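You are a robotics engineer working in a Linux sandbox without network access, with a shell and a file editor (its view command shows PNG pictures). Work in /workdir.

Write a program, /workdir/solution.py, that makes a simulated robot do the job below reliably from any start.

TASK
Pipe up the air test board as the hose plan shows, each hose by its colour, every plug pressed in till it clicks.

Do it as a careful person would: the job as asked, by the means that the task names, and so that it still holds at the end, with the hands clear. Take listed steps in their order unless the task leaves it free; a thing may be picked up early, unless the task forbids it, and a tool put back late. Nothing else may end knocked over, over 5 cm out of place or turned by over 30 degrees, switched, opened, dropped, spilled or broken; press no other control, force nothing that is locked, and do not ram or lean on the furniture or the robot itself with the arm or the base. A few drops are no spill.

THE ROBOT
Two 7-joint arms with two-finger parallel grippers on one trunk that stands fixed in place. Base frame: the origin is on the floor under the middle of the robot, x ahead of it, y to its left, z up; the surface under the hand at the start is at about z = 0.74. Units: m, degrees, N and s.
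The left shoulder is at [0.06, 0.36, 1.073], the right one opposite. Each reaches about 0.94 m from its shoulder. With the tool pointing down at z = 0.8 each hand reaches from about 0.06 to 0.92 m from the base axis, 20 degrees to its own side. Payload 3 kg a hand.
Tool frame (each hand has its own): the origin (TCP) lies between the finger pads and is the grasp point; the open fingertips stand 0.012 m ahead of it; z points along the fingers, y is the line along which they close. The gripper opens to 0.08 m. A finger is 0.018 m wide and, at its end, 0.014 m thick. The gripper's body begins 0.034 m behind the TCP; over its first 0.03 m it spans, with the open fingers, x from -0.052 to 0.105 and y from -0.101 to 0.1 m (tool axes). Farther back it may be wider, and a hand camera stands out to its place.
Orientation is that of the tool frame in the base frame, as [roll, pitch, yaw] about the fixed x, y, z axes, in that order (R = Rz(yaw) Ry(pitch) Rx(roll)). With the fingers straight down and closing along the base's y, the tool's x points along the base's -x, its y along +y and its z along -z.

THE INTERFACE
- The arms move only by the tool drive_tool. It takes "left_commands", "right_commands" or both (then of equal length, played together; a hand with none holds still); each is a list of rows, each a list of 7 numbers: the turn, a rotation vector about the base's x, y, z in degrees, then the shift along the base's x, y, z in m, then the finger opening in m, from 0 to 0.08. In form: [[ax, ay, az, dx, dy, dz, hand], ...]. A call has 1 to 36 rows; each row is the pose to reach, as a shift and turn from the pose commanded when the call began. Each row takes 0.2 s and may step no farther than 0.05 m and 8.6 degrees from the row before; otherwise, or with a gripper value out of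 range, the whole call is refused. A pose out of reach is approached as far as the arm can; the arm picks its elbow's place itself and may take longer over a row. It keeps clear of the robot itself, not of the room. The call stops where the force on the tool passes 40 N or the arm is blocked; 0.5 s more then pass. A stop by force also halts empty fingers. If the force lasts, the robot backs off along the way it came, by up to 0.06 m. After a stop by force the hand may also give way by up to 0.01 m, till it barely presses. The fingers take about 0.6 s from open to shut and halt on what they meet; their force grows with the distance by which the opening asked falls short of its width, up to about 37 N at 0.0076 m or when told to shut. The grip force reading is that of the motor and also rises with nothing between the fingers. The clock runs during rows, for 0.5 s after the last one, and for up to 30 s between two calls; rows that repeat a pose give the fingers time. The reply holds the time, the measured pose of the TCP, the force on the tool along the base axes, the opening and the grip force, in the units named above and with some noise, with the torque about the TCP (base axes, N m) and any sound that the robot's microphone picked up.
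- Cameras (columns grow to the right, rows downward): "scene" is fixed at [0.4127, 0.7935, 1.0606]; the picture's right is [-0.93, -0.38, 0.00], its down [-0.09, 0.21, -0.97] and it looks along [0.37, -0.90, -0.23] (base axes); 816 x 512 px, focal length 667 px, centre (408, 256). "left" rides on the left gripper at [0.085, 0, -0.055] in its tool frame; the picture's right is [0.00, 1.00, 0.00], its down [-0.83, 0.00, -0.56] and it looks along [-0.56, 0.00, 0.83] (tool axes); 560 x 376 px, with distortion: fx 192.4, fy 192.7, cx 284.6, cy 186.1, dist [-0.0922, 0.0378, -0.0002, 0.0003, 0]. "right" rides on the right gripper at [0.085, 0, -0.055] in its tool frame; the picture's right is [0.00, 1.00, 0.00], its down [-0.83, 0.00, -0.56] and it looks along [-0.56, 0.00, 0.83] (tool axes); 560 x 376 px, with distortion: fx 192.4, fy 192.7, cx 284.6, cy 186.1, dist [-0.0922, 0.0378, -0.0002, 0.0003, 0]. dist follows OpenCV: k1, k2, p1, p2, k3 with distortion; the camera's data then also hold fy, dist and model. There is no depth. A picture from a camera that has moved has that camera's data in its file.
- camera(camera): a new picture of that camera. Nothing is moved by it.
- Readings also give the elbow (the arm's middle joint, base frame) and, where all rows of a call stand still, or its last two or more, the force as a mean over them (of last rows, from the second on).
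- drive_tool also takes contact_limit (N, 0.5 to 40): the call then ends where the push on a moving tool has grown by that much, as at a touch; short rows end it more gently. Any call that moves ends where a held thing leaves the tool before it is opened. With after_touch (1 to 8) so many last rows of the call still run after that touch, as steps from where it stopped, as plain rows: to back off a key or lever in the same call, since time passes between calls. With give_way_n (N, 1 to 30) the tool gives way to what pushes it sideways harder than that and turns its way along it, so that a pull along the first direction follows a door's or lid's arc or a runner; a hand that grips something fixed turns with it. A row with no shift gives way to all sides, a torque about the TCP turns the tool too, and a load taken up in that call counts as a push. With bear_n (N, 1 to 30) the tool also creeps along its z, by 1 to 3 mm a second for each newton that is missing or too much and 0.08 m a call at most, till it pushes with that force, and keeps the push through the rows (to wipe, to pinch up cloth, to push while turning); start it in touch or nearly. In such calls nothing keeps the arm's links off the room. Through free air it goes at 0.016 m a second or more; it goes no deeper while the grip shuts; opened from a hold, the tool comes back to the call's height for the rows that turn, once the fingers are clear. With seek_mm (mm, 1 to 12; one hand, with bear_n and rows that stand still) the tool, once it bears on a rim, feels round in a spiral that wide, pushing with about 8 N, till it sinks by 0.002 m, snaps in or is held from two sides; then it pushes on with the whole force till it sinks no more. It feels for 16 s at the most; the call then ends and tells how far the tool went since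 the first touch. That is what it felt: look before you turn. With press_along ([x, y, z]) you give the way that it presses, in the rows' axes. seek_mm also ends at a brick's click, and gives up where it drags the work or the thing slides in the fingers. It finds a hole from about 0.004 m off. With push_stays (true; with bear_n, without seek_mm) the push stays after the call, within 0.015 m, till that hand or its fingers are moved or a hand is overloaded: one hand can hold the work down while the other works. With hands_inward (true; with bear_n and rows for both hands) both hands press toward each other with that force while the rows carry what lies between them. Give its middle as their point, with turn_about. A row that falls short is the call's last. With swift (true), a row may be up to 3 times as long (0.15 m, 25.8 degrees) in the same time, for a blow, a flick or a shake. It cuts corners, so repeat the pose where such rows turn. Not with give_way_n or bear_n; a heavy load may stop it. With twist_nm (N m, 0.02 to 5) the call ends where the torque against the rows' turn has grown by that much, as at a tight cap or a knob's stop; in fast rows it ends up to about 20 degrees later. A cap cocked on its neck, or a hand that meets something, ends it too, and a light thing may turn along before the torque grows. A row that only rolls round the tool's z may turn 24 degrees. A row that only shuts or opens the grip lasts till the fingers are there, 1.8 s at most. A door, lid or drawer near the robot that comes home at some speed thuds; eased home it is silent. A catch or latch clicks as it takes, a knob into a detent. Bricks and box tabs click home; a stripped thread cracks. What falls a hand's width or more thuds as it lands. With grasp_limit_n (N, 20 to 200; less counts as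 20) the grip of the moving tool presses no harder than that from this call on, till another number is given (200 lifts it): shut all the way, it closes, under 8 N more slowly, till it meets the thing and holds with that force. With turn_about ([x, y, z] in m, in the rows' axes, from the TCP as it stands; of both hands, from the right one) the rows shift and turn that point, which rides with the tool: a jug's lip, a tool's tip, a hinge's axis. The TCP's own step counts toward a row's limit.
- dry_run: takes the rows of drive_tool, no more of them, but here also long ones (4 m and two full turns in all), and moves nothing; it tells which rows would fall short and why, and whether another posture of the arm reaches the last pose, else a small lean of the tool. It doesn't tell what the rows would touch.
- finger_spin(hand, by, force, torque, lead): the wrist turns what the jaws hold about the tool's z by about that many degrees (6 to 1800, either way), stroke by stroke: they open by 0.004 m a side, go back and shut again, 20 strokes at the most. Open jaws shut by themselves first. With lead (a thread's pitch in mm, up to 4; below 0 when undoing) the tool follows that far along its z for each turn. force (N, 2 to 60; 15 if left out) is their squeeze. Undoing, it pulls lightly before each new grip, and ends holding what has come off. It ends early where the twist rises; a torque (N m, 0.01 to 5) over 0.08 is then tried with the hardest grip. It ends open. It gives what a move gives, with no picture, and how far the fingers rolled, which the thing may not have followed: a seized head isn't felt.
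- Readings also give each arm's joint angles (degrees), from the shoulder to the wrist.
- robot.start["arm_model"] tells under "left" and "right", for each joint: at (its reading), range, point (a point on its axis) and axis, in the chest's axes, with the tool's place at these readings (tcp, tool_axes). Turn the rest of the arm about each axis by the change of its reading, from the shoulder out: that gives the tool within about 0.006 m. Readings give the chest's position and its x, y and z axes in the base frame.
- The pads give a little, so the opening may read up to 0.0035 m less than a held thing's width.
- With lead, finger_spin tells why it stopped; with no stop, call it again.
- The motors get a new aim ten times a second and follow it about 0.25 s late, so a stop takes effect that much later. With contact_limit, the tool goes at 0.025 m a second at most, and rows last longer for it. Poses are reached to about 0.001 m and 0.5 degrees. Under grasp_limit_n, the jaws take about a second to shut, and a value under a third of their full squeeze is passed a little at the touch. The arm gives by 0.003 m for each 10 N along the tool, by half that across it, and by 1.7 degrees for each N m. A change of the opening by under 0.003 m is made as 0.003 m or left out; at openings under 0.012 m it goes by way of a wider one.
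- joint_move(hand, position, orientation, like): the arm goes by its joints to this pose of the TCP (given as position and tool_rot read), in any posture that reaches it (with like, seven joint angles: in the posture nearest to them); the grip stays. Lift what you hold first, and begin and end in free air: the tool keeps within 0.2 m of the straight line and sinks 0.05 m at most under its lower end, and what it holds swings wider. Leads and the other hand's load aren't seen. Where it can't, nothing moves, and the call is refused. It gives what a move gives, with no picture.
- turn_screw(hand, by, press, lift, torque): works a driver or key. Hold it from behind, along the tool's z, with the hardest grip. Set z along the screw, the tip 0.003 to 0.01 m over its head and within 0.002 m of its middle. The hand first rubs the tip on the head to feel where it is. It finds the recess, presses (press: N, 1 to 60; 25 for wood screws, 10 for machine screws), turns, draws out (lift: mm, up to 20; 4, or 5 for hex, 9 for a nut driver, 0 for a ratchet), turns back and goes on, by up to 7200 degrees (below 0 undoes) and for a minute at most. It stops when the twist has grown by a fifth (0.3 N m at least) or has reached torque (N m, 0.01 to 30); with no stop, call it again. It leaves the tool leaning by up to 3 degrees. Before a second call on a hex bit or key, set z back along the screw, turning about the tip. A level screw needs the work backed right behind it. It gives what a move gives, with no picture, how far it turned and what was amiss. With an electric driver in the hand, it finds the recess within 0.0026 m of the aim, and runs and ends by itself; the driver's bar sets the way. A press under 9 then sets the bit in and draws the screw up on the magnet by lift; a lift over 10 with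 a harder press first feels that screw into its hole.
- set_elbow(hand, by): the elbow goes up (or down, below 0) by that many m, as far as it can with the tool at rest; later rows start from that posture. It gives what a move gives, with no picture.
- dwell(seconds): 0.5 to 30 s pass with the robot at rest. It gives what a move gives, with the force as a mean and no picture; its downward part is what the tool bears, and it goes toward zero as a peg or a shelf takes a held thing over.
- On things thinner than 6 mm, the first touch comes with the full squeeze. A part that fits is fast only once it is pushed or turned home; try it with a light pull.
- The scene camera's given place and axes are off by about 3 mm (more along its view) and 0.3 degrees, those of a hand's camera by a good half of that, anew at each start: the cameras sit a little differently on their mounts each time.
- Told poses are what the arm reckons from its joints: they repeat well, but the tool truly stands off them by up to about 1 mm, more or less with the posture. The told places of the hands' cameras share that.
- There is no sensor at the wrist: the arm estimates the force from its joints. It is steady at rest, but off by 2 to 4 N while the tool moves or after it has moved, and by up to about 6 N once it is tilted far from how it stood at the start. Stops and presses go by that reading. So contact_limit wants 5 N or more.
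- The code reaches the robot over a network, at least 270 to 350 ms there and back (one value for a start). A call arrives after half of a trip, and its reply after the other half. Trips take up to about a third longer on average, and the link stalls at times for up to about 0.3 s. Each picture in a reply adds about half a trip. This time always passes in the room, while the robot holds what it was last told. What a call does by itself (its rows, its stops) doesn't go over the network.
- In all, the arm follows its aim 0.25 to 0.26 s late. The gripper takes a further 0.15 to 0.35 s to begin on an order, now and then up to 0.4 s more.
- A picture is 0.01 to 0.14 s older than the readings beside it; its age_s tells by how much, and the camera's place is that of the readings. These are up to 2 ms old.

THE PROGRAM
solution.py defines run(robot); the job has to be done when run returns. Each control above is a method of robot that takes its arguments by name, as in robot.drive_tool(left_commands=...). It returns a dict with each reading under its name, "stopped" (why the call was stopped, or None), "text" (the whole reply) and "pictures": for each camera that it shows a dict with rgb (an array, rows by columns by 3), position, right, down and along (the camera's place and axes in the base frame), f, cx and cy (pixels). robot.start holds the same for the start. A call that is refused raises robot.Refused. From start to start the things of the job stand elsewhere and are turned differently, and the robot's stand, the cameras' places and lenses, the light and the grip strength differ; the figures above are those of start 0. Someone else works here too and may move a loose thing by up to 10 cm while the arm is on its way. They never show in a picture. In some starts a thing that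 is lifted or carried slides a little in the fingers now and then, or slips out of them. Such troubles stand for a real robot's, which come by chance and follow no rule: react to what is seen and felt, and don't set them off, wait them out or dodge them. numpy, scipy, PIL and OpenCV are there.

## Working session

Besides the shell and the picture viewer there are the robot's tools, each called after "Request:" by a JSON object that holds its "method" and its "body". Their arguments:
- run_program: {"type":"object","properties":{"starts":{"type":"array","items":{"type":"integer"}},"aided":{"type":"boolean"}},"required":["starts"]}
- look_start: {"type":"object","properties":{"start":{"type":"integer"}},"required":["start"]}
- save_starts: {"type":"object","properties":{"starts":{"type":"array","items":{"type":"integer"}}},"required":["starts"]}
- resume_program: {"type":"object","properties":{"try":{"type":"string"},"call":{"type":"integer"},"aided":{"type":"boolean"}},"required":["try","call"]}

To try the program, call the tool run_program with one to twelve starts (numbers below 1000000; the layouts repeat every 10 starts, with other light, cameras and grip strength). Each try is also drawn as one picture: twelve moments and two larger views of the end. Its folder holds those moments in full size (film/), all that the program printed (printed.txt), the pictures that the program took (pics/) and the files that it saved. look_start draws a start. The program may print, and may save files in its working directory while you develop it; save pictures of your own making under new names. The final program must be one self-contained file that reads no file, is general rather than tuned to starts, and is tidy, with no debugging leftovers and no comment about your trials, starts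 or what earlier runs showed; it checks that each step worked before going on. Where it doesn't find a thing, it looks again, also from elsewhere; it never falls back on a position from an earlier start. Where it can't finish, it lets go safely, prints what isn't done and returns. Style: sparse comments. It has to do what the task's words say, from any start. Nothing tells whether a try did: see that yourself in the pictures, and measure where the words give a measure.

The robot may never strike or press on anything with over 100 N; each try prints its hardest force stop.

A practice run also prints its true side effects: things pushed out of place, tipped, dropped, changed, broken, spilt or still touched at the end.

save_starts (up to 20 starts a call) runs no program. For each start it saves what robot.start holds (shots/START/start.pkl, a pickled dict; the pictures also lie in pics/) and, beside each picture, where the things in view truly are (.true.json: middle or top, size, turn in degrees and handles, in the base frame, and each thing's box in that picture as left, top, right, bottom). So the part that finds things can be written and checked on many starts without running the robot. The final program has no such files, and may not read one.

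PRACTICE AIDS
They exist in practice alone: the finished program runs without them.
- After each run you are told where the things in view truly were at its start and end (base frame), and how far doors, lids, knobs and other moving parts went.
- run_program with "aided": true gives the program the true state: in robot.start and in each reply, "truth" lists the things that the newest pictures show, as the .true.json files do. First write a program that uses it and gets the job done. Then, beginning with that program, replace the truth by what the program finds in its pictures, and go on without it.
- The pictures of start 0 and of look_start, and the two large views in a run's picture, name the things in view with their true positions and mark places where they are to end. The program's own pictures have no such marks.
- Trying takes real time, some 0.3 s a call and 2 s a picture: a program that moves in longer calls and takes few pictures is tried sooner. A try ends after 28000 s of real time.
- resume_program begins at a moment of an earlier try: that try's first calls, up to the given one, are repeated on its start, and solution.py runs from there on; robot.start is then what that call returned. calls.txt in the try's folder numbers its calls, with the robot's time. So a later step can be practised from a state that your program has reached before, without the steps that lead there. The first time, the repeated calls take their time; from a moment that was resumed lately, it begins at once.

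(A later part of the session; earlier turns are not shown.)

```bash
cd /workdir; mkdir -p dev; cat > dev/lib0.py <<'EOF'
import numpy as np, cv2, pickle, time
from scipy.spatial.transform import Rotation as Rot

def rpy2R(r): return Rot.from_euler('xyz', r, degrees=True).as_matrix()
def R2rpy(R): return Rot.from_matrix(R).as_euler('xyz', degrees=True)
def rv(axis, deg): return Rot.from_rotvec(np.radians(deg)*np.array(axis,float)/np.linalg.norm(axis)).as_matrix()
DOWN = np.diag([-1.,1.,-1.])

class Bot:
    def __init__(s, robot):
        s.r = robot; s.last = robot.start; s.grip = {h: min(0.08,robot.start[h+'_grip_width']) for h in ('left','right')}; s.n=0
    def pose(s, h): return np.array(s.last[h+'_position']), rpy2R(s.last[h+'_tool_rot'])
    def rows(s, h, p, R, g, n=None, step=0.04, astep=7.5):
        p0,R0 = s.pose(h)
        d = np.array(p)-p0; w = Rot.from_matrix(R@R0.T).as_rotvec(degrees=True)
        if n is None: n = max(1,int(np.ceil(max(np.linalg.norm(d)/step, np.linalg.norm(w)/astep))))
        return [[*map(float,w*k/n), *map(float,d*k/n), float(g)] for k in range(1,n+1)]
    def move(s, h, p=None, R=None, g=None, hold=0, step=0.04, astep=7.5, **kw):
        p0,R0 = s.pose(h)
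        if p is None: p=p0
        if R is None: R=R0
        if g is not None: s.grip[h]=g
        rows = s.rows(h,p,R,s.grip[h],step=step,astep=astep)
        rows += [rows[-1]]*hold
        t=time.time()
        s.last = s.r.drive_tool(**{h+'_commands':rows}, **kw)
        q,Q = s.pose(h)
        print('move',h,np.round(p,4),'err',np.round((q-p)*1000,1),round(np.degrees(Rot.from_matrix(Q@R.T).magnitude()),1),'F',s.last[h+'_contact_force'],'g',s.last[h+'_grip_width'],s.last[h+'_grip_force'],'stop',s.last['stopped'],'pics',list(s.last.get('pictures',{})),'t',s.last['time_s'],round(time.time()-t,1))
        return s.last
    def pic(s, c, name=None):
        t=time.time()
        r = s.r.camera(camera=c)
        P = r['pictures'][c]
        if name: pickle.dump({'pic':P,'read':{k:v for k,v in s.last.items() if k!='pictures'}, 'truth':r.get('truth')}, open(name+'.pkl','wb'))
        return P
EOF
cat > dev/m1.py <<'EOF'
def run(robot):
    b = Bot(robot)
    b.move('right',[0.5,-0.4,1.05])
    print(b.last['text'])
    Rl = rv([0,1,0],34)@DOWN
    b.move('left',[0.70,-0.05,0.95],Rl); b.pic('left','a0')
    r=robot.camera(camera='left'); print(r.keys()); print(r['text'])
    b.move('left',[0.68,-0.05,0.87],Rl); b.pic('left','a1')
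    b.move('left',[0.68,0.03,0.87],Rl); b.pic('left','a2')
    b.move('left',[0.68,-0.13,0.87],Rl); b.pic('left','a3')
    b.move('left',[0.70,-0.05,0.84],DOWN); b.pic('left','a4')
    b.move('left',[0.70,0.03,0.84],DOWN); b.pic('left','a5')
    b.move('left',[0.70,0.21,0.84],DOWN); b.pic('left','a6')
    b.move('left',[0.695,0.215,0.775],DOWN); b.pic('left','a7')
    b.pic('scene','s0')
    b.move('left',[0.695,0.215,0.9],DOWN)
    b.move('left',[0.78,-0.05,0.95],rv([0,1,0],-25)@DOWN); b.pic('left','a8')
    print(robot.dry_run(left_commands=[[0,0,0,0.3,0,0,0.08]]))
EOF
cat dev/lib0.py dev/m1.py > solution.py
```

```text
(no output)
```

Request:
{"method": "run_program", "body": {"starts": [0], "aided": true}}

```text
start 0: the program ran to its end; ended at 28 s after 23 calls; force stops 0; side effects: none; picture: runs/003_start0/film.png
truly, at the start (base frame, m): blue air hose middle [0.643, 0.302, 0.743]; blue hose plug middle [0.678, 0.207, 0.747], turned 31.0 degrees; blue hose plug middle [0.71, 0.226, 0.747], turned -150.0 degrees; blue air hose middle [0.732, -0.446, 0.743]; blue hose plug middle [0.703, -0.349, 0.747], turned 6.0 degrees; blue hose plug middle [0.741, -0.345, 0.747], turned -175.0 degrees; blue air hose middle [0.807, -0.415, 0.743]; blue hose plug middle [0.783, -0.317, 0.747], turned 3.0 degrees; blue hose plug middle [0.821, -0.315, 0.747], turned -178.0 degrees; yellow air hose middle [0.643, -0.453, 0.743]; yellow hose plug middle [0.613, -0.356, 0.747], turned -179.0 degrees; yellow hose plug middle [0.651, -0.352, 0.747], turned -176.0 degrees; yellow air hose middle [0.769, 0.268, 0.743]; yellow hose plug middle [0.765, 0.167, 0.747], turned 10.0 degrees; yellow hose plug middle [0.803, 0.172, 0.747], turned -173.0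 degrees; yellow air hose middle [0.877, 0.311, 0.743]
truly, at the end (base frame, m): blue air hose middle [0.643, 0.302, 0.743]; blue hose plug middle [0.678, 0.207, 0.747], turned 31.0 degrees; blue hose plug middle [0.71, 0.226, 0.747], turned -150.0 degrees; blue air hose middle [0.732, -0.446, 0.743]; blue hose plug middle [0.703, -0.349, 0.747], turned 6.0 degrees; blue hose plug middle [0.741, -0.345, 0.747], turned -175.0 degrees; blue air hose middle [0.807, -0.415, 0.743]; blue hose plug middle [0.783, -0.317, 0.747], turned 3.0 degrees; blue hose plug middle [0.821, -0.315, 0.747], turned -178.0 degrees; yellow air hose middle [0.643, -0.453, 0.743]; yellow hose plug middle [0.613, -0.356, 0.747], turned -179.0 degrees; yellow hose plug middle [0.651, -0.352, 0.747], turned -176.0 degrees; yellow air hose middle [0.769, 0.268, 0.743]; yellow hose plug middle [0.765, 0.167, 0.747], turned 10.0 degrees; yellow hose plug middle [0.803, 0.172, 0.747], turned -173.0 degrees; yellow air hose middle [0.877, 0.311, 0.743]
49, 0.742], [0.667, 0.225, 0.747], [0.699, 0.245, 0.747]], 'top_z': 0.747}, {'name': 'blue hose plug', 'centre': [0.678, 0.207, 0.747], 'size': [0.014, 0.014, 0.047], 'yaw': 31.0, 'tilt': 90, 'foot_top_z': [0.74, 0.754]}, {'name': 'blue hose plug', 'centre': [0.71, 0.226, 0.747], 'size': [0.014, 0.014, 0.047], 'yaw': -150.0, 'tilt': 90, 'foot_top_z': [0.74, 0.754]}, {'name': 'blue air hose', 'centre': [0.732, -0.446, 0.743], 'corners': [[0.743, -0.366, 0.747], [0.705, -0.37, 0.747], [0.728, -0.514, 0.742], [0.753, -0.513, 0.742]], 'top_z': 0.747}, {'name': 'blue hose plug', 'centre': [0.703, -0.349, 0.747], 'size': [0.014, 0.014, 0.047], 'yaw': 6.0, 'tilt': 90, 'foot_top_z': [0.74, 0.754]}, {'name': 'blue hose plug', 'centre': [0.741, -0.345, 0.747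], 'size': [0.014, 0.014, 0.047], 'yaw': -175.0, 'tilt': 90, 'foot_top_z': [0.74, 0.754]}, {'name': 'blue air hose', 'centre': [0.807, -0.415, 0.743], 'corners': [[0.822, -0.336, 0.747], [0.784, -0.338, 0.747], [0.799, -0.483, 0.742], [0.824, -0.484, 0.742]], 'top_z': 0.747}, {'name': 'blue hose plug', 'centre': [0.783, -0.317, 0.747], 'size': [0.014, 0.014, 0.047], 'yaw': 3.0, 'tilt': 90, 'foot_top_z': [0.74, 0.754]}, {'name': 'blue hose plug', 'centre': [0.821, -0.315, 0.747], 'size': [0.014, 0.014, 0.047], 'yaw': -178.0, 'tilt': 90, 'foot_top_z': [0.74, 0.754]}, {'name': 'yellow air hose', 'centre': [0.643, -0.453, 0.743], 'corners': [[0.654, -0.374, 0.747], [0.616, -0.378, 0.747], [0.637, -0.516, 0.742], [0.664, -0.515, 0.742]], 'top_z': 0.747}, {'name': 'yellow hose plug', 'centre': [0.613, -0.356, 0.747], 'size': [0.014, 0.014, 0.047], 'yaw': -179.0, 'tilt': 90, 'foot_top_z': [0.74, 0.754]}, {'name': 'yellow hose plug', 'centre': [0.651, -0.352, 0.747], 'size': [0.014, 0.014, 0.047], 'yaw': -176.0, 'tilt': 90, 'foot_top_z': [0.74, 0.754]}, {'name': 'yellow air hose', 'centre': [0.769, 0.268, 0.743], 'corners': [[0.771, 0.336, 0.742], [0.743, 0.331, 0.742], [0.762, 0.188, 0.747], [0.799, 0.193, 0.747]], 'top_z': 0.747}, {'name': 'yellow hose plug', 'centre': [0.765, 0.167, 0.747], 'size': [0.014, 0.014, 0.047], 'yaw': 10.0, 'tilt': 90, 'foot_top_z': [0.74, 0.754]}, {'name': 'yellow hose plug', 'centre': [0.803, 0.172, 0.747], 'size': [0.014, 0.014, 0.047], 'yaw': -173.0, 'tilt': 90, 'foot_top_z': [0.74, 0.754]}, {'name': 'yellow air hose', 'centre': [0.877, 0.311, 0.743], 'corners': [[0.888, 0.378, 0.742], [0.859, 0.376, 0.742], [0.86, 0.232, 0.747], [0.898, 0.233, 0.747]], 'top_z': 0.747}], 'pictures': {}}
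```

```bash
cd /workdir; ls -R runs/003_start0 | head -60; cut -c1-300 runs/003_start0/printed.txt; cat runs/003_start0/calls.txt | cut -c1-200 | head -30
```

```text
runs/003_start0:
a0.pkl
a1.pkl
a2.pkl
a3.pkl
a4.pkl
a5.pkl
a6.pkl
a7.pkl
a8.pkl
calls.txt
film
film.png
pics
printed.txt
s0.pkl
solution.py

runs/003_start0/film:
00_0s.png
01_5s.png
02_5s.png
03_10s.png
04_10s.png
05_16s.png
06_16s.png
07_21s.png
08_21s.png
09_26s.png
10_26s.png
11_28s.png

runs/003_start0/pics:
000_left.json
000_left.png
000_right.json
000_right.png
000_scene.json
000_scene.png
003_left.json
003_left.png
005_left.json
005_left.png
007_left.json
007_left.png
009_left.json
009_left.png
012_left.json
012_left.png
014_left.json
014_left.png
017_left.json
017_left.png
019_left.json
019_left.png
021_left.json
021_left.png
022_scene.json
022_scene.png
026_left.json
move right [ 0.5  -0.4   1.05] err [-1.3  0.   0. ] 0.2 F [-0.2, 0.2, -0.3] g 0.08 0.1 stop None pics [] t 1.9 1.6
time_s: 1.9
left_position: [0.5571, 0.2228, 1.0113]
left_tool_rot: [180.0, 0.0, -179.9]
left_contact_force: [0.2, 0.3, 0.2]
left_moment: [-0.01, -0.08, -0.1]
left_grip_width: 0.08
left_grip_force: 0.1
left_joint angles: [10.6, -1.4, 4.8, 129.6, 0.1, 51.8, 15.4]
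left_elbow: [0.132, 0.34, 1.3911]
right_position: [0.4987, -0.4, 1.05]
right_tool_rot: [179.9, 0.1, -179.9]
right_contact_force: [-0.2, 0.2, -0.3]
right_moment: [0.08, 0.04, 0.1]
right_grip_width: 0.08
right_grip_force: 0.1
right_joint angles: [0.0, -17.1, -5.1, 140.5, -1.7, 56.5, -4.0]
right_elbow: [0.046, -0.367, 1.399]
right joints allow a turn about the tool's z of: [130.0, -250.0]
chest position: [-0.0, 0.0, 1.073]
chest axes: [[1.0, 0.0, 0.0], [0.0, 1.0, -0.0001], [0.0, 0.0001, 1.0]]
move left [ 0.7  -0.05  0.95] err [-28.7  53.8  12.5] 6.9 F [-1.0, -0.6, -0.2] g 0.08 0.1 stop None pics [] t 4.6 3.0
dict_keys(['stopped', 'text', 'taken', 'truth', 'pictures'])
taken
move left [ 0.68 -0.05  0.87] err [-9.3 52.2 89.5] 6.5 F [-1.0, -1.5, -1.0] g 0.08 0.1 stop None pics [] t 6.8 1.0
move left [0.68 0.03 0.87] err [ -7.9 -17.   59. ] 4.4 F [-1.3, -0.2, -1.1] g 0.08 0.0 stop None pics [] t 8.7 1.4
move left [ 0.68 -0.13  0.87] err [ -8.5 141.2  58.1] 4.4 F [-1.6, 0.0, -1.0] g 0.08 0.0 stop None pics [] t 10.3 0.9
move left [ 0.7  -0.05  0.84] err [ 0.1  0.7 -0.1] 0.2 F [-0.5, -0.1, 0.7] g 0.08 0.0 stop None pics [] t 13.5 2.1
move left [0.7  0.03 0.84] err [-0.3 -1.5 -0.1] 0.2 F [0.3, 0.8, 2.2] g 0.08 0.1 stop None pics [] t 16.1 1.6
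move left [0.7  0.21 0.84] err [-0.8 -0.7  0.2] 0.0 F [-0.1, -0.4, 0.7] g 0.08 0.0 stop None pics [] t 18.5 1.8
move left [0.695 0.215 0.775] err [0.1 0.5 0.4] 0.0 F [0.3, -0.5, 0.8] g 0.08 0.0 stop None pics [] t 20.5 1.4
move left [0.695 0.215 0.9  ] err [ 0.9  0.5 -0.6] 0.0 F [1.1, 0.3, 1.7] g 0.08 0.1 stop None pics [] t 24.0 2.1
move left [ 0.78 -0.05  0.95] err [-0.2  1.6  0.6] 0.3 F [1.2, 0.2, 0.7] g 0.08 0.1 stop None pics [] t 26.5 1.9
{'stopped': None, 'text': 'left hand would fall short: row 1 (row 1: the arm is stretched; short by 0.244 m and 0.0 degrees; no clear posture reaches the last pose from here)', 'left hand would fall short': 'row 1 (row 1: the arm is stretched; short by 0.244 m and 0.0 degrees; no clear posture reach
1 1.9 s drive_tool
2 4.6 s drive_tool
3 5.0 s camera
4 5.6 s camera
5 6.8 s drive_tool
6 7.2 s camera
7 8.7 s drive_tool
8 9.0 s camera
9 10.3 s drive_tool
10 10.7 s camera
11 13.5 s drive_tool
12 13.9 s camera
13 16.1 s drive_tool
14 16.5 s camera
15 18.5 s drive_tool
16 18.9 s camera
17 20.5 s drive_tool
18 20.9 s camera
19 21.4 s camera
20 24.0 s drive_tool
21 26.5 s drive_tool
22 26.9 s camera
23 27.4 s dry_run
```

```bash
cd /workdir; cat > dev/show.py <<'EOF'
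import sys,cv2,pickle,numpy as np
# usage: show.py out cols scale files...
out,cols,sc=sys.argv[1],int(sys.argv[2]),float(sys.argv[3])
ims=[]
for f in sys.argv[4:]:
    crop=None
    if '@' in f: f,c=f.split('@'); crop=list(map(int,c.split(',')))
    im=cv2.cvtColor(pickle.load(open(f,'rb'))['pic']['rgb'],cv2.COLOR_RGB2BGR) if f.endswith('.pkl') else cv2.imread(f)
    if crop: im=im[crop[1]:crop[3],crop[0]:crop[2]]
    im=cv2.resize(im,None,fx=sc,fy=sc,interpolation=cv2.INTER_CUBIC if sc>=1 else cv2.INTER_AREA)
    cv2.putText(im,f.split('/')[-1],(4,14),0,0.5,(0,255,0),1)
    ims.append(im)
H=max(i.shape[0] for i in ims);W=max(i.shape[1] for i in ims)
rows=(len(ims)+cols-1)//cols
o=np.zeros((H*rows,W*cols,3),np.uint8)
for k,i in enumerate(ims): o[k//cols*H:k//cols*H+i.shape[0],k%cols*W:k%cols*W+i.shape[1]]=i
cv2.imwrite(out,o)
EOF
R=runs/003_start0; python3 dev/show.py v/a.png 2 1.7 $R/a3.pkl $R/a4.pkl $R/a7.pkl $R/a8.pkl
```

```text
(no output)
```

View /workdir/v/a.png

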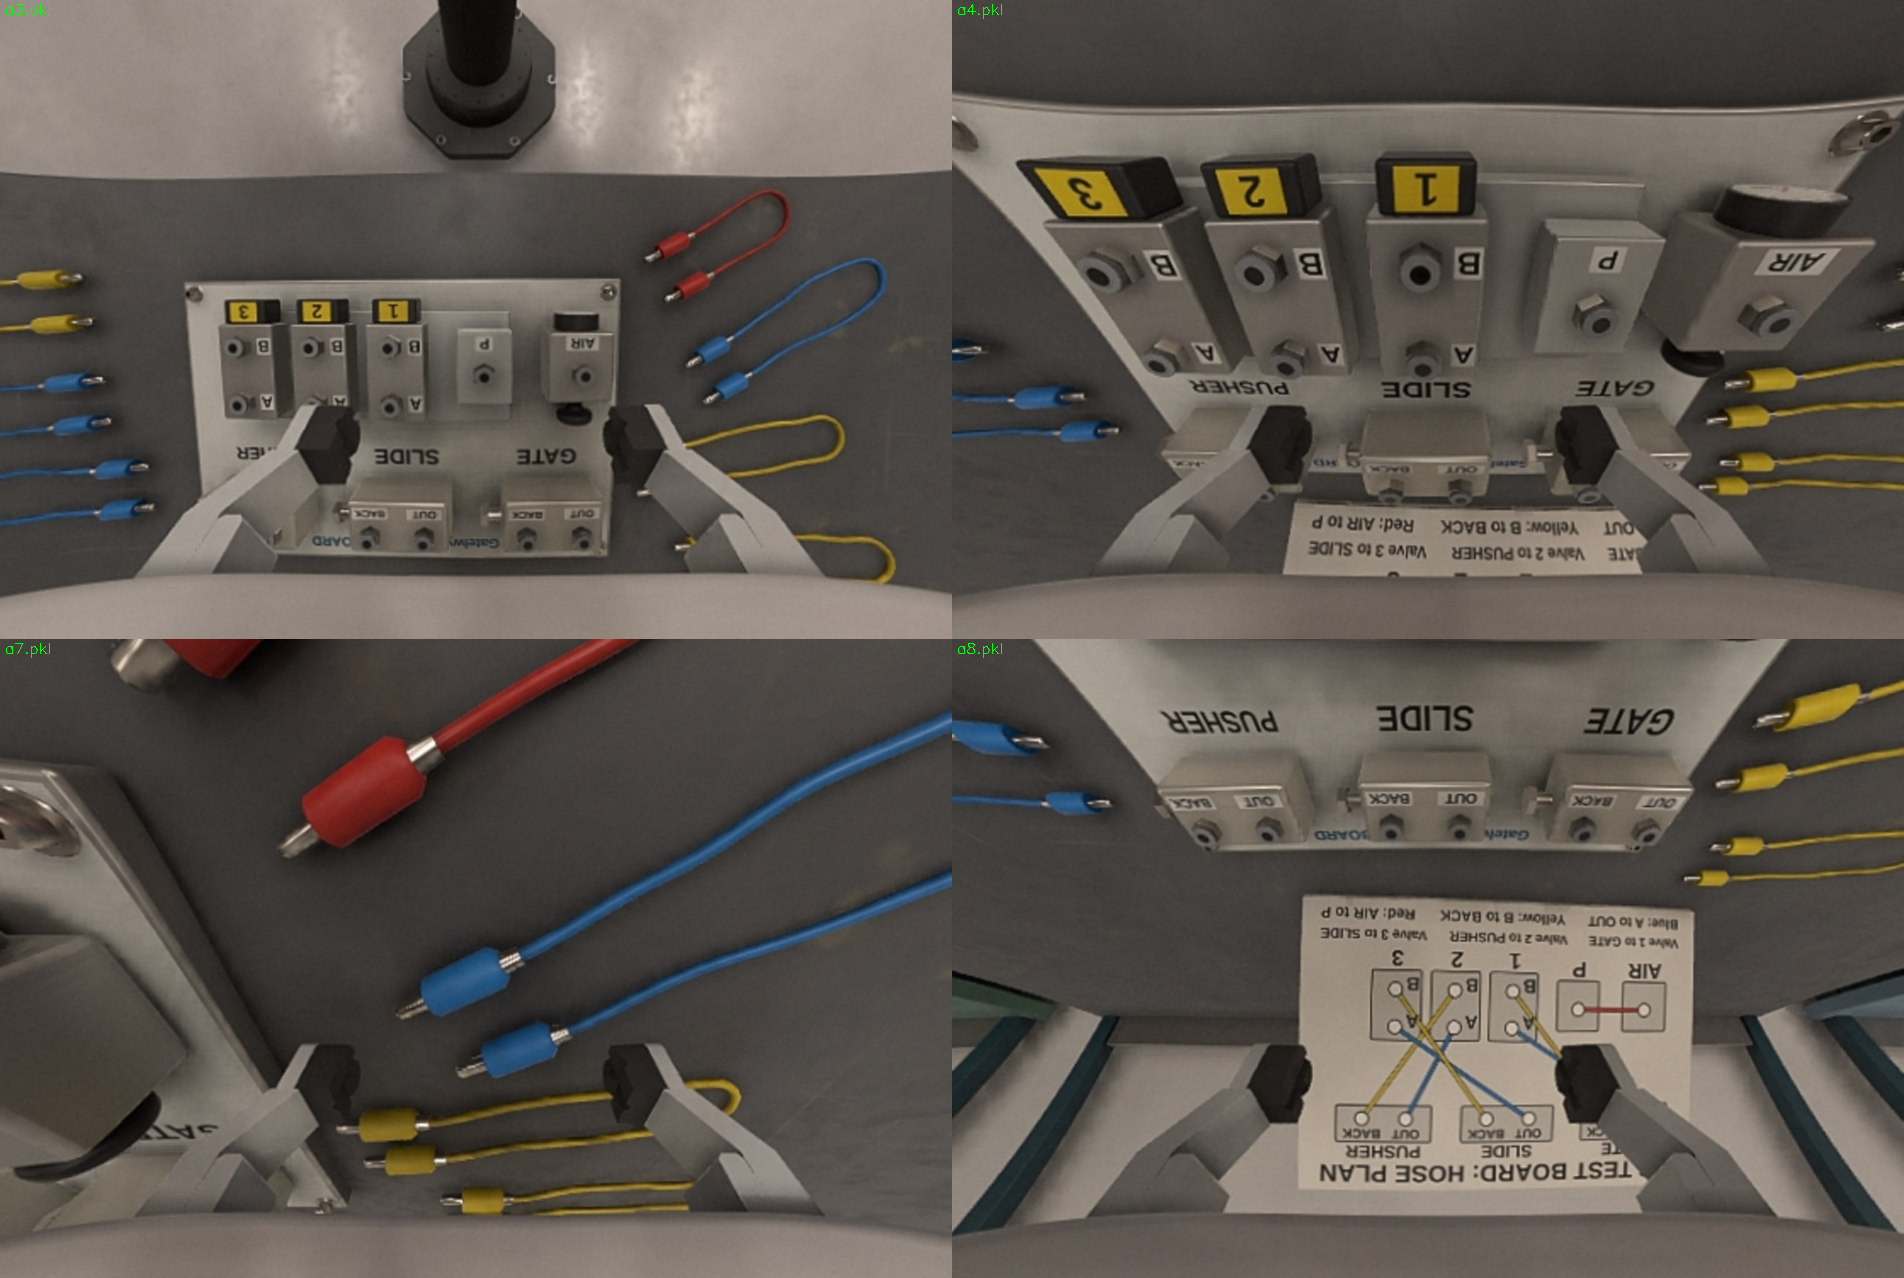

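```bash
cd /workdir; cat > dev/cam.py <<'EOF'
import numpy as np, cv2, pickle
def load(f): return pickle.load(open(f,'rb'))
def KD(P):
    K=np.array([[P['f'],0,P['cx']],[0,P.get('fy',P['f']),P['cy']],[0,0,1.]])
    return K, np.array(P.get('dist',np.zeros(5)),float)
def CR(P):
    A=np.array([P['right'],P['down'],P['along']],float); u,_,v=np.linalg.svd(A); return u@v
def proj(P,X):
    X=np.atleast_2d(X); c=(X-P['position'])@CR(P).T
    K,D=KD(P); x=c[:,0]/c[:,2]; y=c[:,1]/c[:,2]; r2=x*x+y*y; k=1+D[0]*r2+D[1]*r2*r2+D[4]*r2**3
    xd=x*k+2*D[2]*x*y+D[3]*(r2+2*x*x); yd=y*k+D[2]*(r2+2*y*y)+2*D[3]*x*y
    return np.stack([K[0,0]*xd+K[0,2],K[1,1]*yd+K[1,2]],1)
def rays(P,uv):
    K,D=KD(P); n=cv2.undistortPointsIter(np.array(uv,float).reshape(-1,1,2),K,D,None,None,(3,50,1e-9)).reshape(-1,2)
    d=np.c_[n,np.ones(len(n))]@CR(P); return d/np.linalg.norm(d,axis=1)[:,None]
def onz(P,uv,z):
    d=rays(P,uv); return P['position']+d*((z-P['position'][2])/d[:,2])[:,None]
def tri(obs):
    A=np.zeros((3,3));b=np.zeros(3)
    for P,uv in obs:
        d=rays(P,[uv])[0]; M=np.eye(3)-np.outer(d,d); A+=M; b+=M@P['position']
    return np.linalg.solve(A,b)
def ortho(P,z,x0,x1,y0,y1,res):
    xs=np.arange(x1,x0,-res); ys=np.arange(y1,y0,-res)
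    G=np.stack(np.meshgrid(xs,ys,indexing='ij'),-1); X=np.c_[G.reshape(-1,2),np.full(G.size//2,z)]
    uv=proj(P,X).reshape(len(xs),len(ys),2).astype(np.float32)
    return cv2.remap(P['rgb'],uv[...,0],uv[...,1],cv2.INTER_CUBIC)
EOF
cat > dev/t1.py <<'EOF'
import sys; sys.path.insert(0,'dev')
from cam import *
R='runs/003_start0/'
P={k:load(R+f'a{k}.pkl')['pic'] for k in range(9)}
def refine(P,uv,r=5):
    g=P['rgb'].astype(float).mean(2); uv=np.array(uv,float)
    for it in range(4):
        u,v=np.round(uv).astype(int); w=g[v-r:v+r+1,u-r:u+r+1]
        t=w.min()+0.5*(np.percentile(w,70)-w.min()); m=np.clip(t-w,0,None)
        n,l=cv2.connectedComponents((m>0).astype(np.uint8)); k=l.flat[np.argmin(w+0.5*np.hypot(*np.mgrid[-r:r+1,-r:r+1]))]; m=m*(l==k)
        yy,xx=np.mgrid[-r:r+1,-r:r+1]; uv=np.array([u+(m*xx).sum()/m.sum(),v+(m*yy).sum()/m.sum()])
    return uv
a3={'3B':(233,348),'2B':(310,348),'1B':(388,348),'3A':(237,405),'1A':(390,408),'P':(484,377),'AIR':(586,377),'SB':(370,541),'SO':(424,543),'GB':(527,543),'GO':(581,543)}
a4={'3B':(1098,274),'2B':(1256,273),'1B':(1421,272),'3A':(1160,364),'2A':(1289,365),'1A':(1422,366),'P':(1598,322),'AIR':(1777,321),'SB':(1391,497),'SO':(1460,498)}
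a8={'PB':(1206,835),'PO':(1268,835),'SB':(1392,834),'SO':(1459,834),'GB':(1583,836),'GO':(1647,836)}
obs={}
for k,d,off in((3,a3,(0,0)),(4,a4,(952,0)),(8,a8,(952,639))):
    for n,uv in d.items():
        q=refine(P[k],(np.array(uv)-off)/1.7,4); obs.setdefault(n,[]).append((P[k],q))
for n,o in obs.items():
    if len(o)>1:
        X=tri(o); print(n,X.round(4),[np.round(proj(p,X)[0]-q,1) for p,q in o])
    else: print(n,onz(o[0][0],[o[0][1]],0.79).round(4))
ims=[ortho(P[k],0.79,0.58,0.9,-0.28,0.18,0.0005) for k in (3,4,5,8)]
cv2.imwrite('v/a.png',np.vstack([np.hstack(ims[:2]),np.hstack(ims[2:])])[...,::-1])
EOF
python3 dev/t1.py
```

```text
3B [ 0.6638 -0.1686  0.7972] [array([0.2, 0.2]), array([-0.7, -0.2])]
2B [ 0.6633 -0.1109  0.7989] [array([0.5, 0.1]), array([-1.1,  0. ])]
1B [ 0.6626 -0.0549  0.7994] [array([ 0.4, -0.3]), array([-0.7,  0.6])]
3A [ 0.7057 -0.1684  0.7979] [array([-0., -0.]), array([0.1, 0. ])]
1A [ 0.7053 -0.0555  0.7981] [array([ 0.2, -0.1]), array([-0.3,  0.2])]
P [0.6831 0.0107 0.7982] [array([ 0. , -0.1]), array([-0.1,  0.1])]
AIR [0.6829 0.081  0.798 ] [array([ 0.1, -0.1]), array([-0.2,  0.2])]
SB [ 0.8156 -0.0777  0.7924] [array([ 1.7, -0.8]), array([-2.9,  1.1]), array([1.1, 0.1])]
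SO [ 0.8112 -0.0355  0.7984] [array([-0.1, -0.4]), array([-0.2, -0.1]), array([0.3, 0.5])]
GB [0.8124 0.0431 0.7967] [array([-0.1, -0.5]), array([-0. ,  0.5])]
GO [0.8124 0.0856 0.7966] [array([-0.1, -0.6]), array([-0. ,  0.6])]
2A [[ 0.7129 -0.1169  0.79  ]]
PB [[ 0.8177 -0.2052  0.79  ]]
PO [[ 0.8176 -0.1612  0.79  ]]
```

```bash
cd /workdir; cat > dev/m2.py <<'EOF'
def toolR(z, x):
    z=np.array(z,float); z/=np.linalg.norm(z); x=np.array(x,float); x-=z*(x@z); x/=np.linalg.norm(x)
    return np.stack([x,np.cross(z,x),z],1)
def run(robot):
    b = Bot(robot)
    b.move('left',[0.66,0.46,0.95])
    for th,side in ((0,1),(30,1),(45,1),(52,1),(58,1),(64,1),(70,1),(-25,1),(-35,1),(-45,1)):
        # th>0: camera side up
        R = rv([0,0,1],90)@rv([0,1,0],th)@DOWN
        b.move('left',[0.72,0.50,0.85],R,g=0.03)
        if th<0: b.move('left',[0.72,0.50,0.80],R)
        else: b.move('left',[0.72,0.50,0.775],R)
        r=b.move('left',[0.72,0.50,0.74],R,contact_limit=6)
        print('TH',th,r['left_position'],r['left_tool_rot'],r['left_moment'],r['left_joint angles'])
        if th in (45,58): print(r['text'][:1500]); 
        b.move('left',[0.72,0.50,0.85],R)
    b.move('left',[0.62,0.15,0.95],DOWN,g=0.014)
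    b.move('right',[0.62,-0.12,0.93],toolR([0,0.83,0.56],[0,-0.56,0.83]))
    b.pic('right','h0')
    b.move('left',[0.62,0.15,0.95],rv([0,0,1],90)@DOWN)
    b.pic('right','h1')
EOF
cat dev/lib0.py dev/m2.py > solution.py
```

```text
(no output)
```

Request:
{"method": "run_program", "body": {"starts": [0]}}

```text
start 0: the program ran to its end; ended at 81 s after 46 calls; force stops 2, the hardest at 40 N; side effects: none; picture: runs/004_start0/film.png
truly, at the start (base frame, m): blue air hose middle [0.643, 0.302, 0.743]; blue hose plug middle [0.678, 0.207, 0.747], turned 31.0 degrees; blue hose plug middle [0.71, 0.226, 0.747], turned -150.0 degrees; blue air hose middle [0.732, -0.446, 0.743]; blue hose plug middle [0.703, -0.349, 0.747], turned 6.0 degrees; blue hose plug middle [0.741, -0.345, 0.747], turned -175.0 degrees; blue air hose middle [0.807, -0.415, 0.743]; blue hose plug middle [0.783, -0.317, 0.747], turned 3.0 degrees; blue hose plug middle [0.821, -0.315, 0.747], turned -178.0 degrees; yellow air hose middle [0.643, -0.453, 0.743]; yellow hose plug middle [0.613, -0.356, 0.747], turned -179.0 degrees; yellow hose plug middle [0.651, -0.352, 0.747], turned -176.0 degrees; yellow air hose middle [0.769, 0.268, 0.743]; yellow hose plug middle [0.765, 0.167, 0.747], turned 10.0 degrees; yellow hose plug middle [0.803, 0.172, 0.747], turned -173.0 degrees; yellow air hose middle [0.877, 0.311, 0.743]
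truly, at the end (base frame, m): blue air hose middle [0.643, 0.302, 0.743]; blue hose plug middle [0.678, 0.207, 0.747], turned 31.0 degrees; blue hose plug middle [0.71, 0.226, 0.747], turned -150.0 degrees; blue air hose middle [0.732, -0.446, 0.743]; blue hose plug middle [0.703, -0.349, 0.747], turned 6.0 degrees; blue hose plug middle [0.741, -0.345, 0.747], turned -175.0 degrees; blue air hose middle [0.807, -0.415, 0.743]; blue hose plug middle [0.783, -0.317, 0.747], turned 3.0 degrees; blue hose plug middle [0.821, -0.315, 0.747], turned -178.0 degrees; yellow air hose middle [0.643, -0.453, 0.743]; yellow hose plug middle [0.613, -0.356, 0.747], turned -179.0 degrees; yellow hose plug middle [0.651, -0.352, 0.747], turned -176.0 degrees; yellow air hose middle [0.769, 0.268, 0.743]; yellow hose plug middle [0.765, 0.167, 0.747], turned 10.0 degrees; yellow hose plug middle [0.803, 0.172, 0.747], turned -173.0 degrees; yellow air hose middle [0.877, 0.311, 0.743]
 err [ 0.2  0.9 -0.1] 0.3 F [-0.5, -0.2, 1.3] g 0.0294 0.1 stop None pics [] t 49.5 3.4
move left [0.72 0.5  0.8 ] err [ 0.3 -1.1  0.2] 0.5 F [-0.2, -0.7, 1.7] g 0.0294 0.1 stop None pics [] t 50.8 1.7
move left [0.72 0.5  0.74] err [-0.7 -0.2 15.3] 0.3 F [-1.1, -0.1, 1.8] g 0.0298 0.2 stop stopped in row 2 (left hand): the force on the tool passed its limit at 40 N (the readings are from after the stop); the commanded pose is now the measured one pics [] t 53.7 2.1
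TH -25 [0.7193, 0.4998, 0.7553] [-179.9, 25.2, -89.8] [0.07, -0.06, -0.06] [18.1, 53.8, -29.1, 97.4, -3.8, 32.5, 93.3]
move left [0.72 0.5  0.85] err [-0.1 -0.3 -0.1] 0.1 F [-0.6, -0.3, -0.2] g 0.0294 0.1 stop None pics [] t 55.2 1.2
move left [0.72 0.5  0.85] err [ 0.2 -0.1  0.5] 0.3 F [-1.5, 0.2, -0.3] g 0.0294 0.1 stop None pics [] t 56.6 1.7
move left [0.72 0.5  0.8 ] err [ 0.5  0.4 -0.4] 0.3 F [-1.6, 0.7, 1.8] g 0.0294 0.1 stop None pics [] t 57.9 1.1
move left [0.72 0.5  0.74] err [-0.1  1.  15.6] 0.4 F [-0.8, 1.4, 1.4] g 0.0294 0.1 stop stopped in row 2 (left hand): the force on the tool changed by as much as was asked; the commanded pose now lies on the row's line, as far along as the tool got pics [] t 61.0 2.3
TH -35 [0.7199, 0.501, 0.7556] [179.7, 34.7, -90.2] [-0.18, 0.09, 0.03] [24.6, 57.7, -35.3, 96.4, -9.6, 34.1, 101.2]
move left [0.72 0.5  0.85] err [-0.7 -1.2 -0.4] 0.2 F [-1.0, -0.6, -0.1] g 0.0294 0.0 stop None pics [] t 62.5 1.7
move left [0.72 0.5  0.85] err [1.1 0.3 1. ] 0.1 F [-1.8, -0.2, -0.9] g 0.0294 0.1 stop None pics [] t 63.7 1.3
move left [0.72 0.5  0.8 ] err [-0.3  0.4 -0.3] 0.1 F [-1.8, 0.5, 0.6] g 0.0294 0.1 stop None pics [] t 65.0 1.1
move left [0.72 0.5  0.74] err [-0.3 -0.2 33.2] 0.2 F [-1.5, -0.3, 0.9] g 0.0294 0.0 stop stopped in row 2 (left hand): the force on the tool changed by as much as was asked; the commanded pose now lies on the row's line, as far along as the tool got pics [] t 67.3 2.3
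TH -45 [0.7197, 0.4998, 0.7732] [179.8, 44.9, -90.2] [-0.02, 0.05, -0.17] [33.5, 62.0, -43.7, 96.5, -11.4, 37.1, 106.4]
move left [0.72 0.5  0.85] err [0.2 0.2 0.4] 0.3 F [-2.0, -0.6, -0.3] g 0.0294 0.1 stop None pics [] t 68.6 1.5
move left [0.62 0.15 0.95] err [-0.3  0.1 -0.1] 0.5 F [0.8, 1.4, 0.6] g 0.0134 0.0 stop None pics [] t 72.2 2.9
move right [ 0.62 -0.12  0.93] err [ 0.3 -0.1  0.2] 0.2 F [-3.4, 0.3, -1.4] g 0.08 0.1 stop None pics [] t 76.9 4.3
move left [0.62 0.15 0.95] err [ 0.7 -0.2 -0.5] 0.2 F [1.2, 0.2, 0.1] g 0.0134 0.0 stop None pics [] t 80.8 2.8
```

```bash
cd /workdir; grep -E "^TH|stopped in" runs/004_start0/printed.txt | cut -c1-250; R=runs/004_start0; python3 dev/show.py v/a.png 2 1.5 $R/h0.pkl $R/h1.pkl
```

```text
move left [0.72 0.5  0.74] err [-0.4  0.5 12.6] 0.4 F [1.2, -0.3, 0.8] g 0.0294 0.2 stop stopped in row 1 (left hand): the force on the tool passed its limit at 40 N (the readings are from after the stop); the commanded pose is now the measured one p
TH 0 [0.7196, 0.5005, 0.7526] [180.0, -0.2, -90.3] [0.0, 0.21, -0.04] [1.7, 50.2, -15.1, 94.2, 19.2, 38.2, 66.3]
move left [0.72 0.5  0.74] err [ 0.6 -0.4 15.4] 0.3 F [0.3, -0.6, 0.8] g 0.0294 0.3 stop stopped in row 1 (left hand): the force on the tool changed by as much as was asked; the commanded pose now lies on the row's line, as far along as the tool got 
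TH 30 [0.7206, 0.4996, 0.7554] [179.8, -30.2, -89.9] [0.08, 0.03, 0.19] [-15.2, 54.4, -3.7, 82.9, 37.6, 59.2, 47.9]
move left [0.72 0.5  0.74] err [ 0.1  0.3 15.2] 0.3 F [1.1, -0.9, -0.6] g 0.0294 0.0 stop stopped in row 1 (left hand): the force on the tool changed by as much as was asked; the commanded pose now lies on the row's line, as far along as the tool got
TH 45 [0.7201, 0.5003, 0.7552] [179.7, -45.2, -89.7] [0.06, 0.07, 0.12] [-22.3, 60.4, 0.5, 74.3, 43.2, 72.1, 44.2]
stopped in row 1 (left hand): the force on the tool changed by as much as was asked; the commanded pose now lies on the row's line, as far along as the tool got
move left [0.72 0.5  0.74] err [ 0.2  1.1 14.8] 0.3 F [2.4, -0.6, 0.2] g 0.0294 0.1 stop stopped in row 1 (left hand): the force on the tool changed by as much as was asked; the commanded pose now lies on the row's line, as far along as the tool got 
TH 52 [0.7202, 0.5011, 0.7548] [180.0, -51.8, -89.8] [0.05, 0.13, 0.16] [-25.4, 63.8, 2.6, 69.9, 45.1, 77.6, 43.5]
move left [0.72 0.5  0.74] err [ 0.2  0.1 20.3] 0.3 F [1.0, -0.7, -0.2] g 0.0294 0.0 stop stopped in row 1 (left hand): the force on the tool changed by as much as was asked; the commanded pose now lies on the row's line, as far along as the tool got
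TH 58 [0.7202, 0.5001, 0.7603] [180.0, -57.8, -89.8] [-0.01, 0.09, 0.05] [-27.9, 66.6, 4.5, 66.0, 46.6, 82.8, 43.6]
stopped in row 1 (left hand): the force on the tool changed by as much as was asked; the commanded pose now lies on the row's line, as far along as the tool got
move left [0.72 0.5  0.74] err [ 0.  -0.3 27.1] 0.4 F [1.2, -0.5, -1.1] g 0.0294 0.0 stop stopped in row 1 (left hand): the force on the tool changed by as much as was asked; the commanded pose now lies on the row's line, as far along as the tool got
TH 64 [0.72, 0.4997, 0.7671] [179.6, -63.7, -89.7] [-0.1, 0.07, 0.15] [-30.1, 69.8, 6.4, 61.5, 47.8, 88.3, 44.4]
move left [0.72 0.5  0.74] err [ 0.6 -0.2 33.6] 0.1 F [2.3, -0.7, -1.0] g 0.0294 0.0 stop stopped in row 1 (left hand): the force on the tool changed by as much as was asked; the commanded pose now lies on the row's line, as far along as the tool got
TH 70 [0.7206, 0.4998, 0.7736] [-179.8, -70.0, -90.2] [-0.16, 0.12, -0.05] [-32.3, 73.8, 8.8, 56.2, 49.4, 93.7, 45.5]
move left [0.72 0.5  0.74] err [-0.7 -0.2 15.3] 0.3 F [-1.1, -0.1, 1.8] g 0.0298 0.2 stop stopped in row 2 (left hand): the force on the tool passed its limit at 40 N (the readings are from after the stop); the commanded pose is now the measured one 
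TH -25 [0.7193, 0.4998, 0.7553] [-179.9, 25.2, -89.8] [0.07, -0.06, -0.06] [18.1, 53.8, -29.1, 97.4, -3.8, 32.5, 93.3]
move left [0.72 0.5  0.74] err [-0.1  1.  15.6] 0.4 F [-0.8, 1.4, 1.4] g 0.0294 0.1 stop stopped in row 2 (left hand): the force on the tool changed by as much as was asked; the commanded pose now lies on the row's line, as far along as the tool got 
TH -35 [0.7199, 0.501, 0.7556] [179.7, 34.7, -90.2] [-0.18, 0.09, 0.03] [24.6, 57.7, -35.3, 96.4, -9.6, 34.1, 101.2]
move left [0.72 0.5  0.74] err [-0.3 -0.2 33.2] 0.2 F [-1.5, -0.3, 0.9] g 0.0294 0.0 stop stopped in row 2 (left hand): the force on the tool changed by as much as was asked; the commanded pose now lies on the row's line, as far along as the tool got
TH -45 [0.7197, 0.4998, 0.7732] [179.8, 44.9, -90.2] [-0.02, 0.05, -0.17] [33.5, 62.0, -43.7, 96.5, -11.4, 37.1, 106.4]
```

View /workdir/v/a.png

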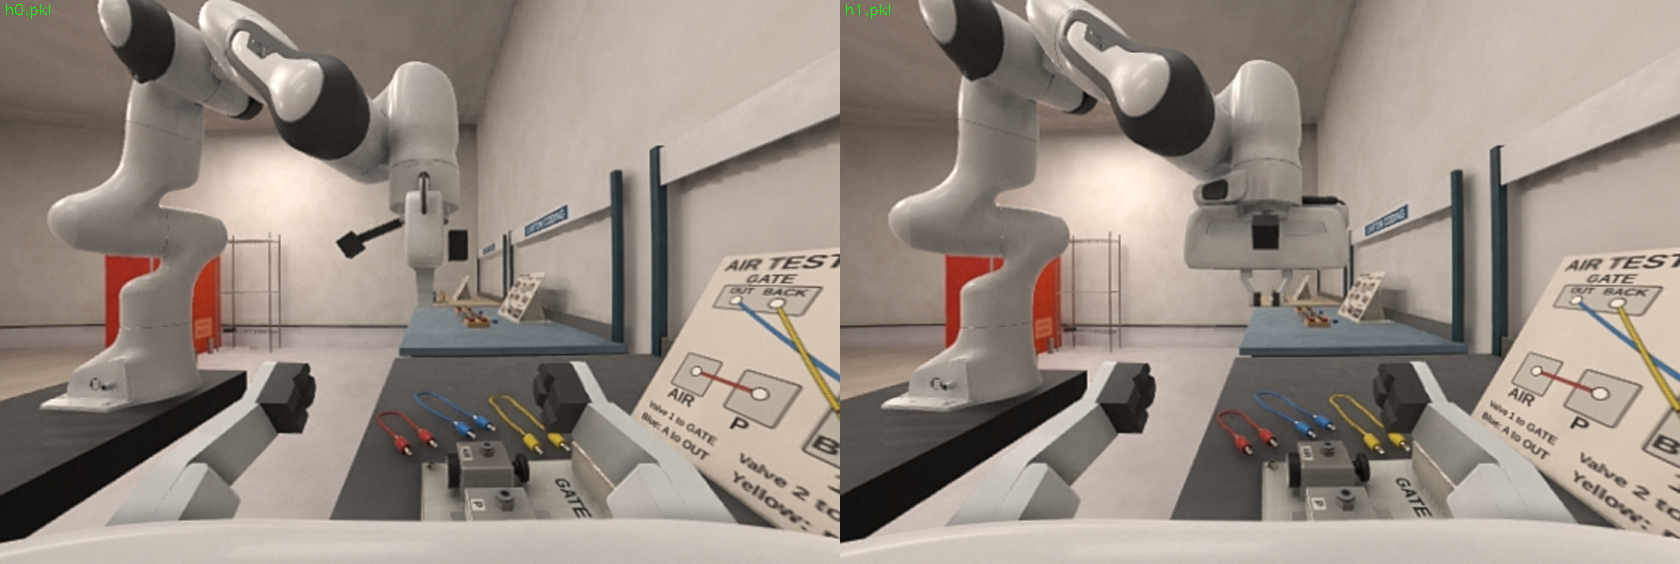

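```bash
cd /workdir; cat > dev/t2.py <<'EOF'
import sys; sys.path.insert(0,'dev')
from cam import *
R='runs/003_start0/'
ims=[]
for k in (6,7):
    P=load(R+f'a{k}.pkl')['pic']
    c=np.array([0.678,0.207,0.747]); d=np.array([0.515,-0.857,0]); n=np.array([0.857,0.515,0])
    s=np.arange(-0.05,0.04,0.0001); t=np.arange(-0.015,0.015,0.0001)
    X=c+t[:,None,None]*n+s[None,:,None]*d
    uv=proj(P,X.reshape(-1,3)).reshape(len(t),len(s),2).astype(np.float32)
    im=cv2.remap(P['rgb'],uv[...,0],uv[...,1],cv2.INTER_CUBIC)
    for i in range(0,900,50): cv2.line(im,(i,0),(i,20 if i%100==0 else 10),(255,255,255),1)
    cv2.line(im,(500,0),(500,300),(0,255,0),1)
    ims.append(im)
P=load('runs/004_start0/h0.pkl')['pic']
s=np.arange(-0.13,0.08,0.00025); t=np.arange(0.15,-0.02,-0.00025)
X=np.array([0.62,0.15,0.95])+s[None,:,None]*np.array([1,0,0])+t[:,None,None]*np.array([0,0,1])
uv=proj(P,X.reshape(-1,3)).reshape(len(t),len(s),2).astype(np.float32)
im=cv2.remap(P['rgb'],uv[...,0],uv[...,1],cv2.INTER_CUBIC)
for i in range(0,840,40): cv2.line(im,(i,0),(i,680),(0,255,0) if i==520 else (90,120,90),1)
for i in range(0,680,40): cv2.line(im,(0,i),(840,i),(0,255,0) if i==600 else (90,120,90),1)
a=np.vstack(ims); a=np.vstack([a,np.zeros((80,900,3),np.uint8)])
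cv2.imwrite('v/a.png',np.hstack([a,im[:680]])[...,::-1])
EOF
python3 dev/t2.py
cat > dev/m3.py <<'EOF'
def toolR(z, x):
    z=np.array(z,float); z/=np.linalg.norm(z); x=np.array(x,float); x-=z*(x@z); x/=np.linalg.norm(x)
    return np.stack([x,np.cross(z,x),z],1)
Z=np.array([0,0,1.])
def tr(r,col='blue'):
    for t in r['truth']['things'] if isinstance(r['truth'],dict) else r['truth']:
        if col in t['name'] and t['centre'][1]>-0.25: print('   ',t)
def run(robot):
    b = Bot(robot)
    b.move('right',[0.62,-0.2,0.98],toolR([0,0.83,0.3],[0,-0.56,0.83]))
    c=np.array([0.678,0.207,0.747]); d=np.array([0.515,-0.857,0]); al=np.radians(42)
    R=toolR(d*np.cos(al)-Z*np.sin(al),Z)
    p=c-d*0.002+Z*0.0095
    b.move('left',p+Z*0.1,R,g=0.03); b.pic('left','p0')
    b.move('left',p+Z*0.03,R); b.pic('left','p1')
    b.move('left',p,R,step=0.01); b.pic('left','p2')
    b.move('left',p,R,g=0.0,hold=3); b.pic('left','p3')
    b.move('left',p+Z*0.1,R); b.pic('left','p4'); b.pic('scene','s4')
    b.move('left',p+Z*0.25,R); b.pic('scene','s5')
    R2=toolR([np.sin(al),0,-np.cos(al)],-Z)
    b.move('left',[0.65,0.2,1.12],R2)
    for k in range(4):
        b.pic('right',f'r{k}'); tr(robot.camera(camera='scene'))
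        robot.dwell(seconds=1)
    b.pic('left','p6')
EOF
cat dev/lib0.py dev/m3.py > solution.py
```

```text
(no output)
```

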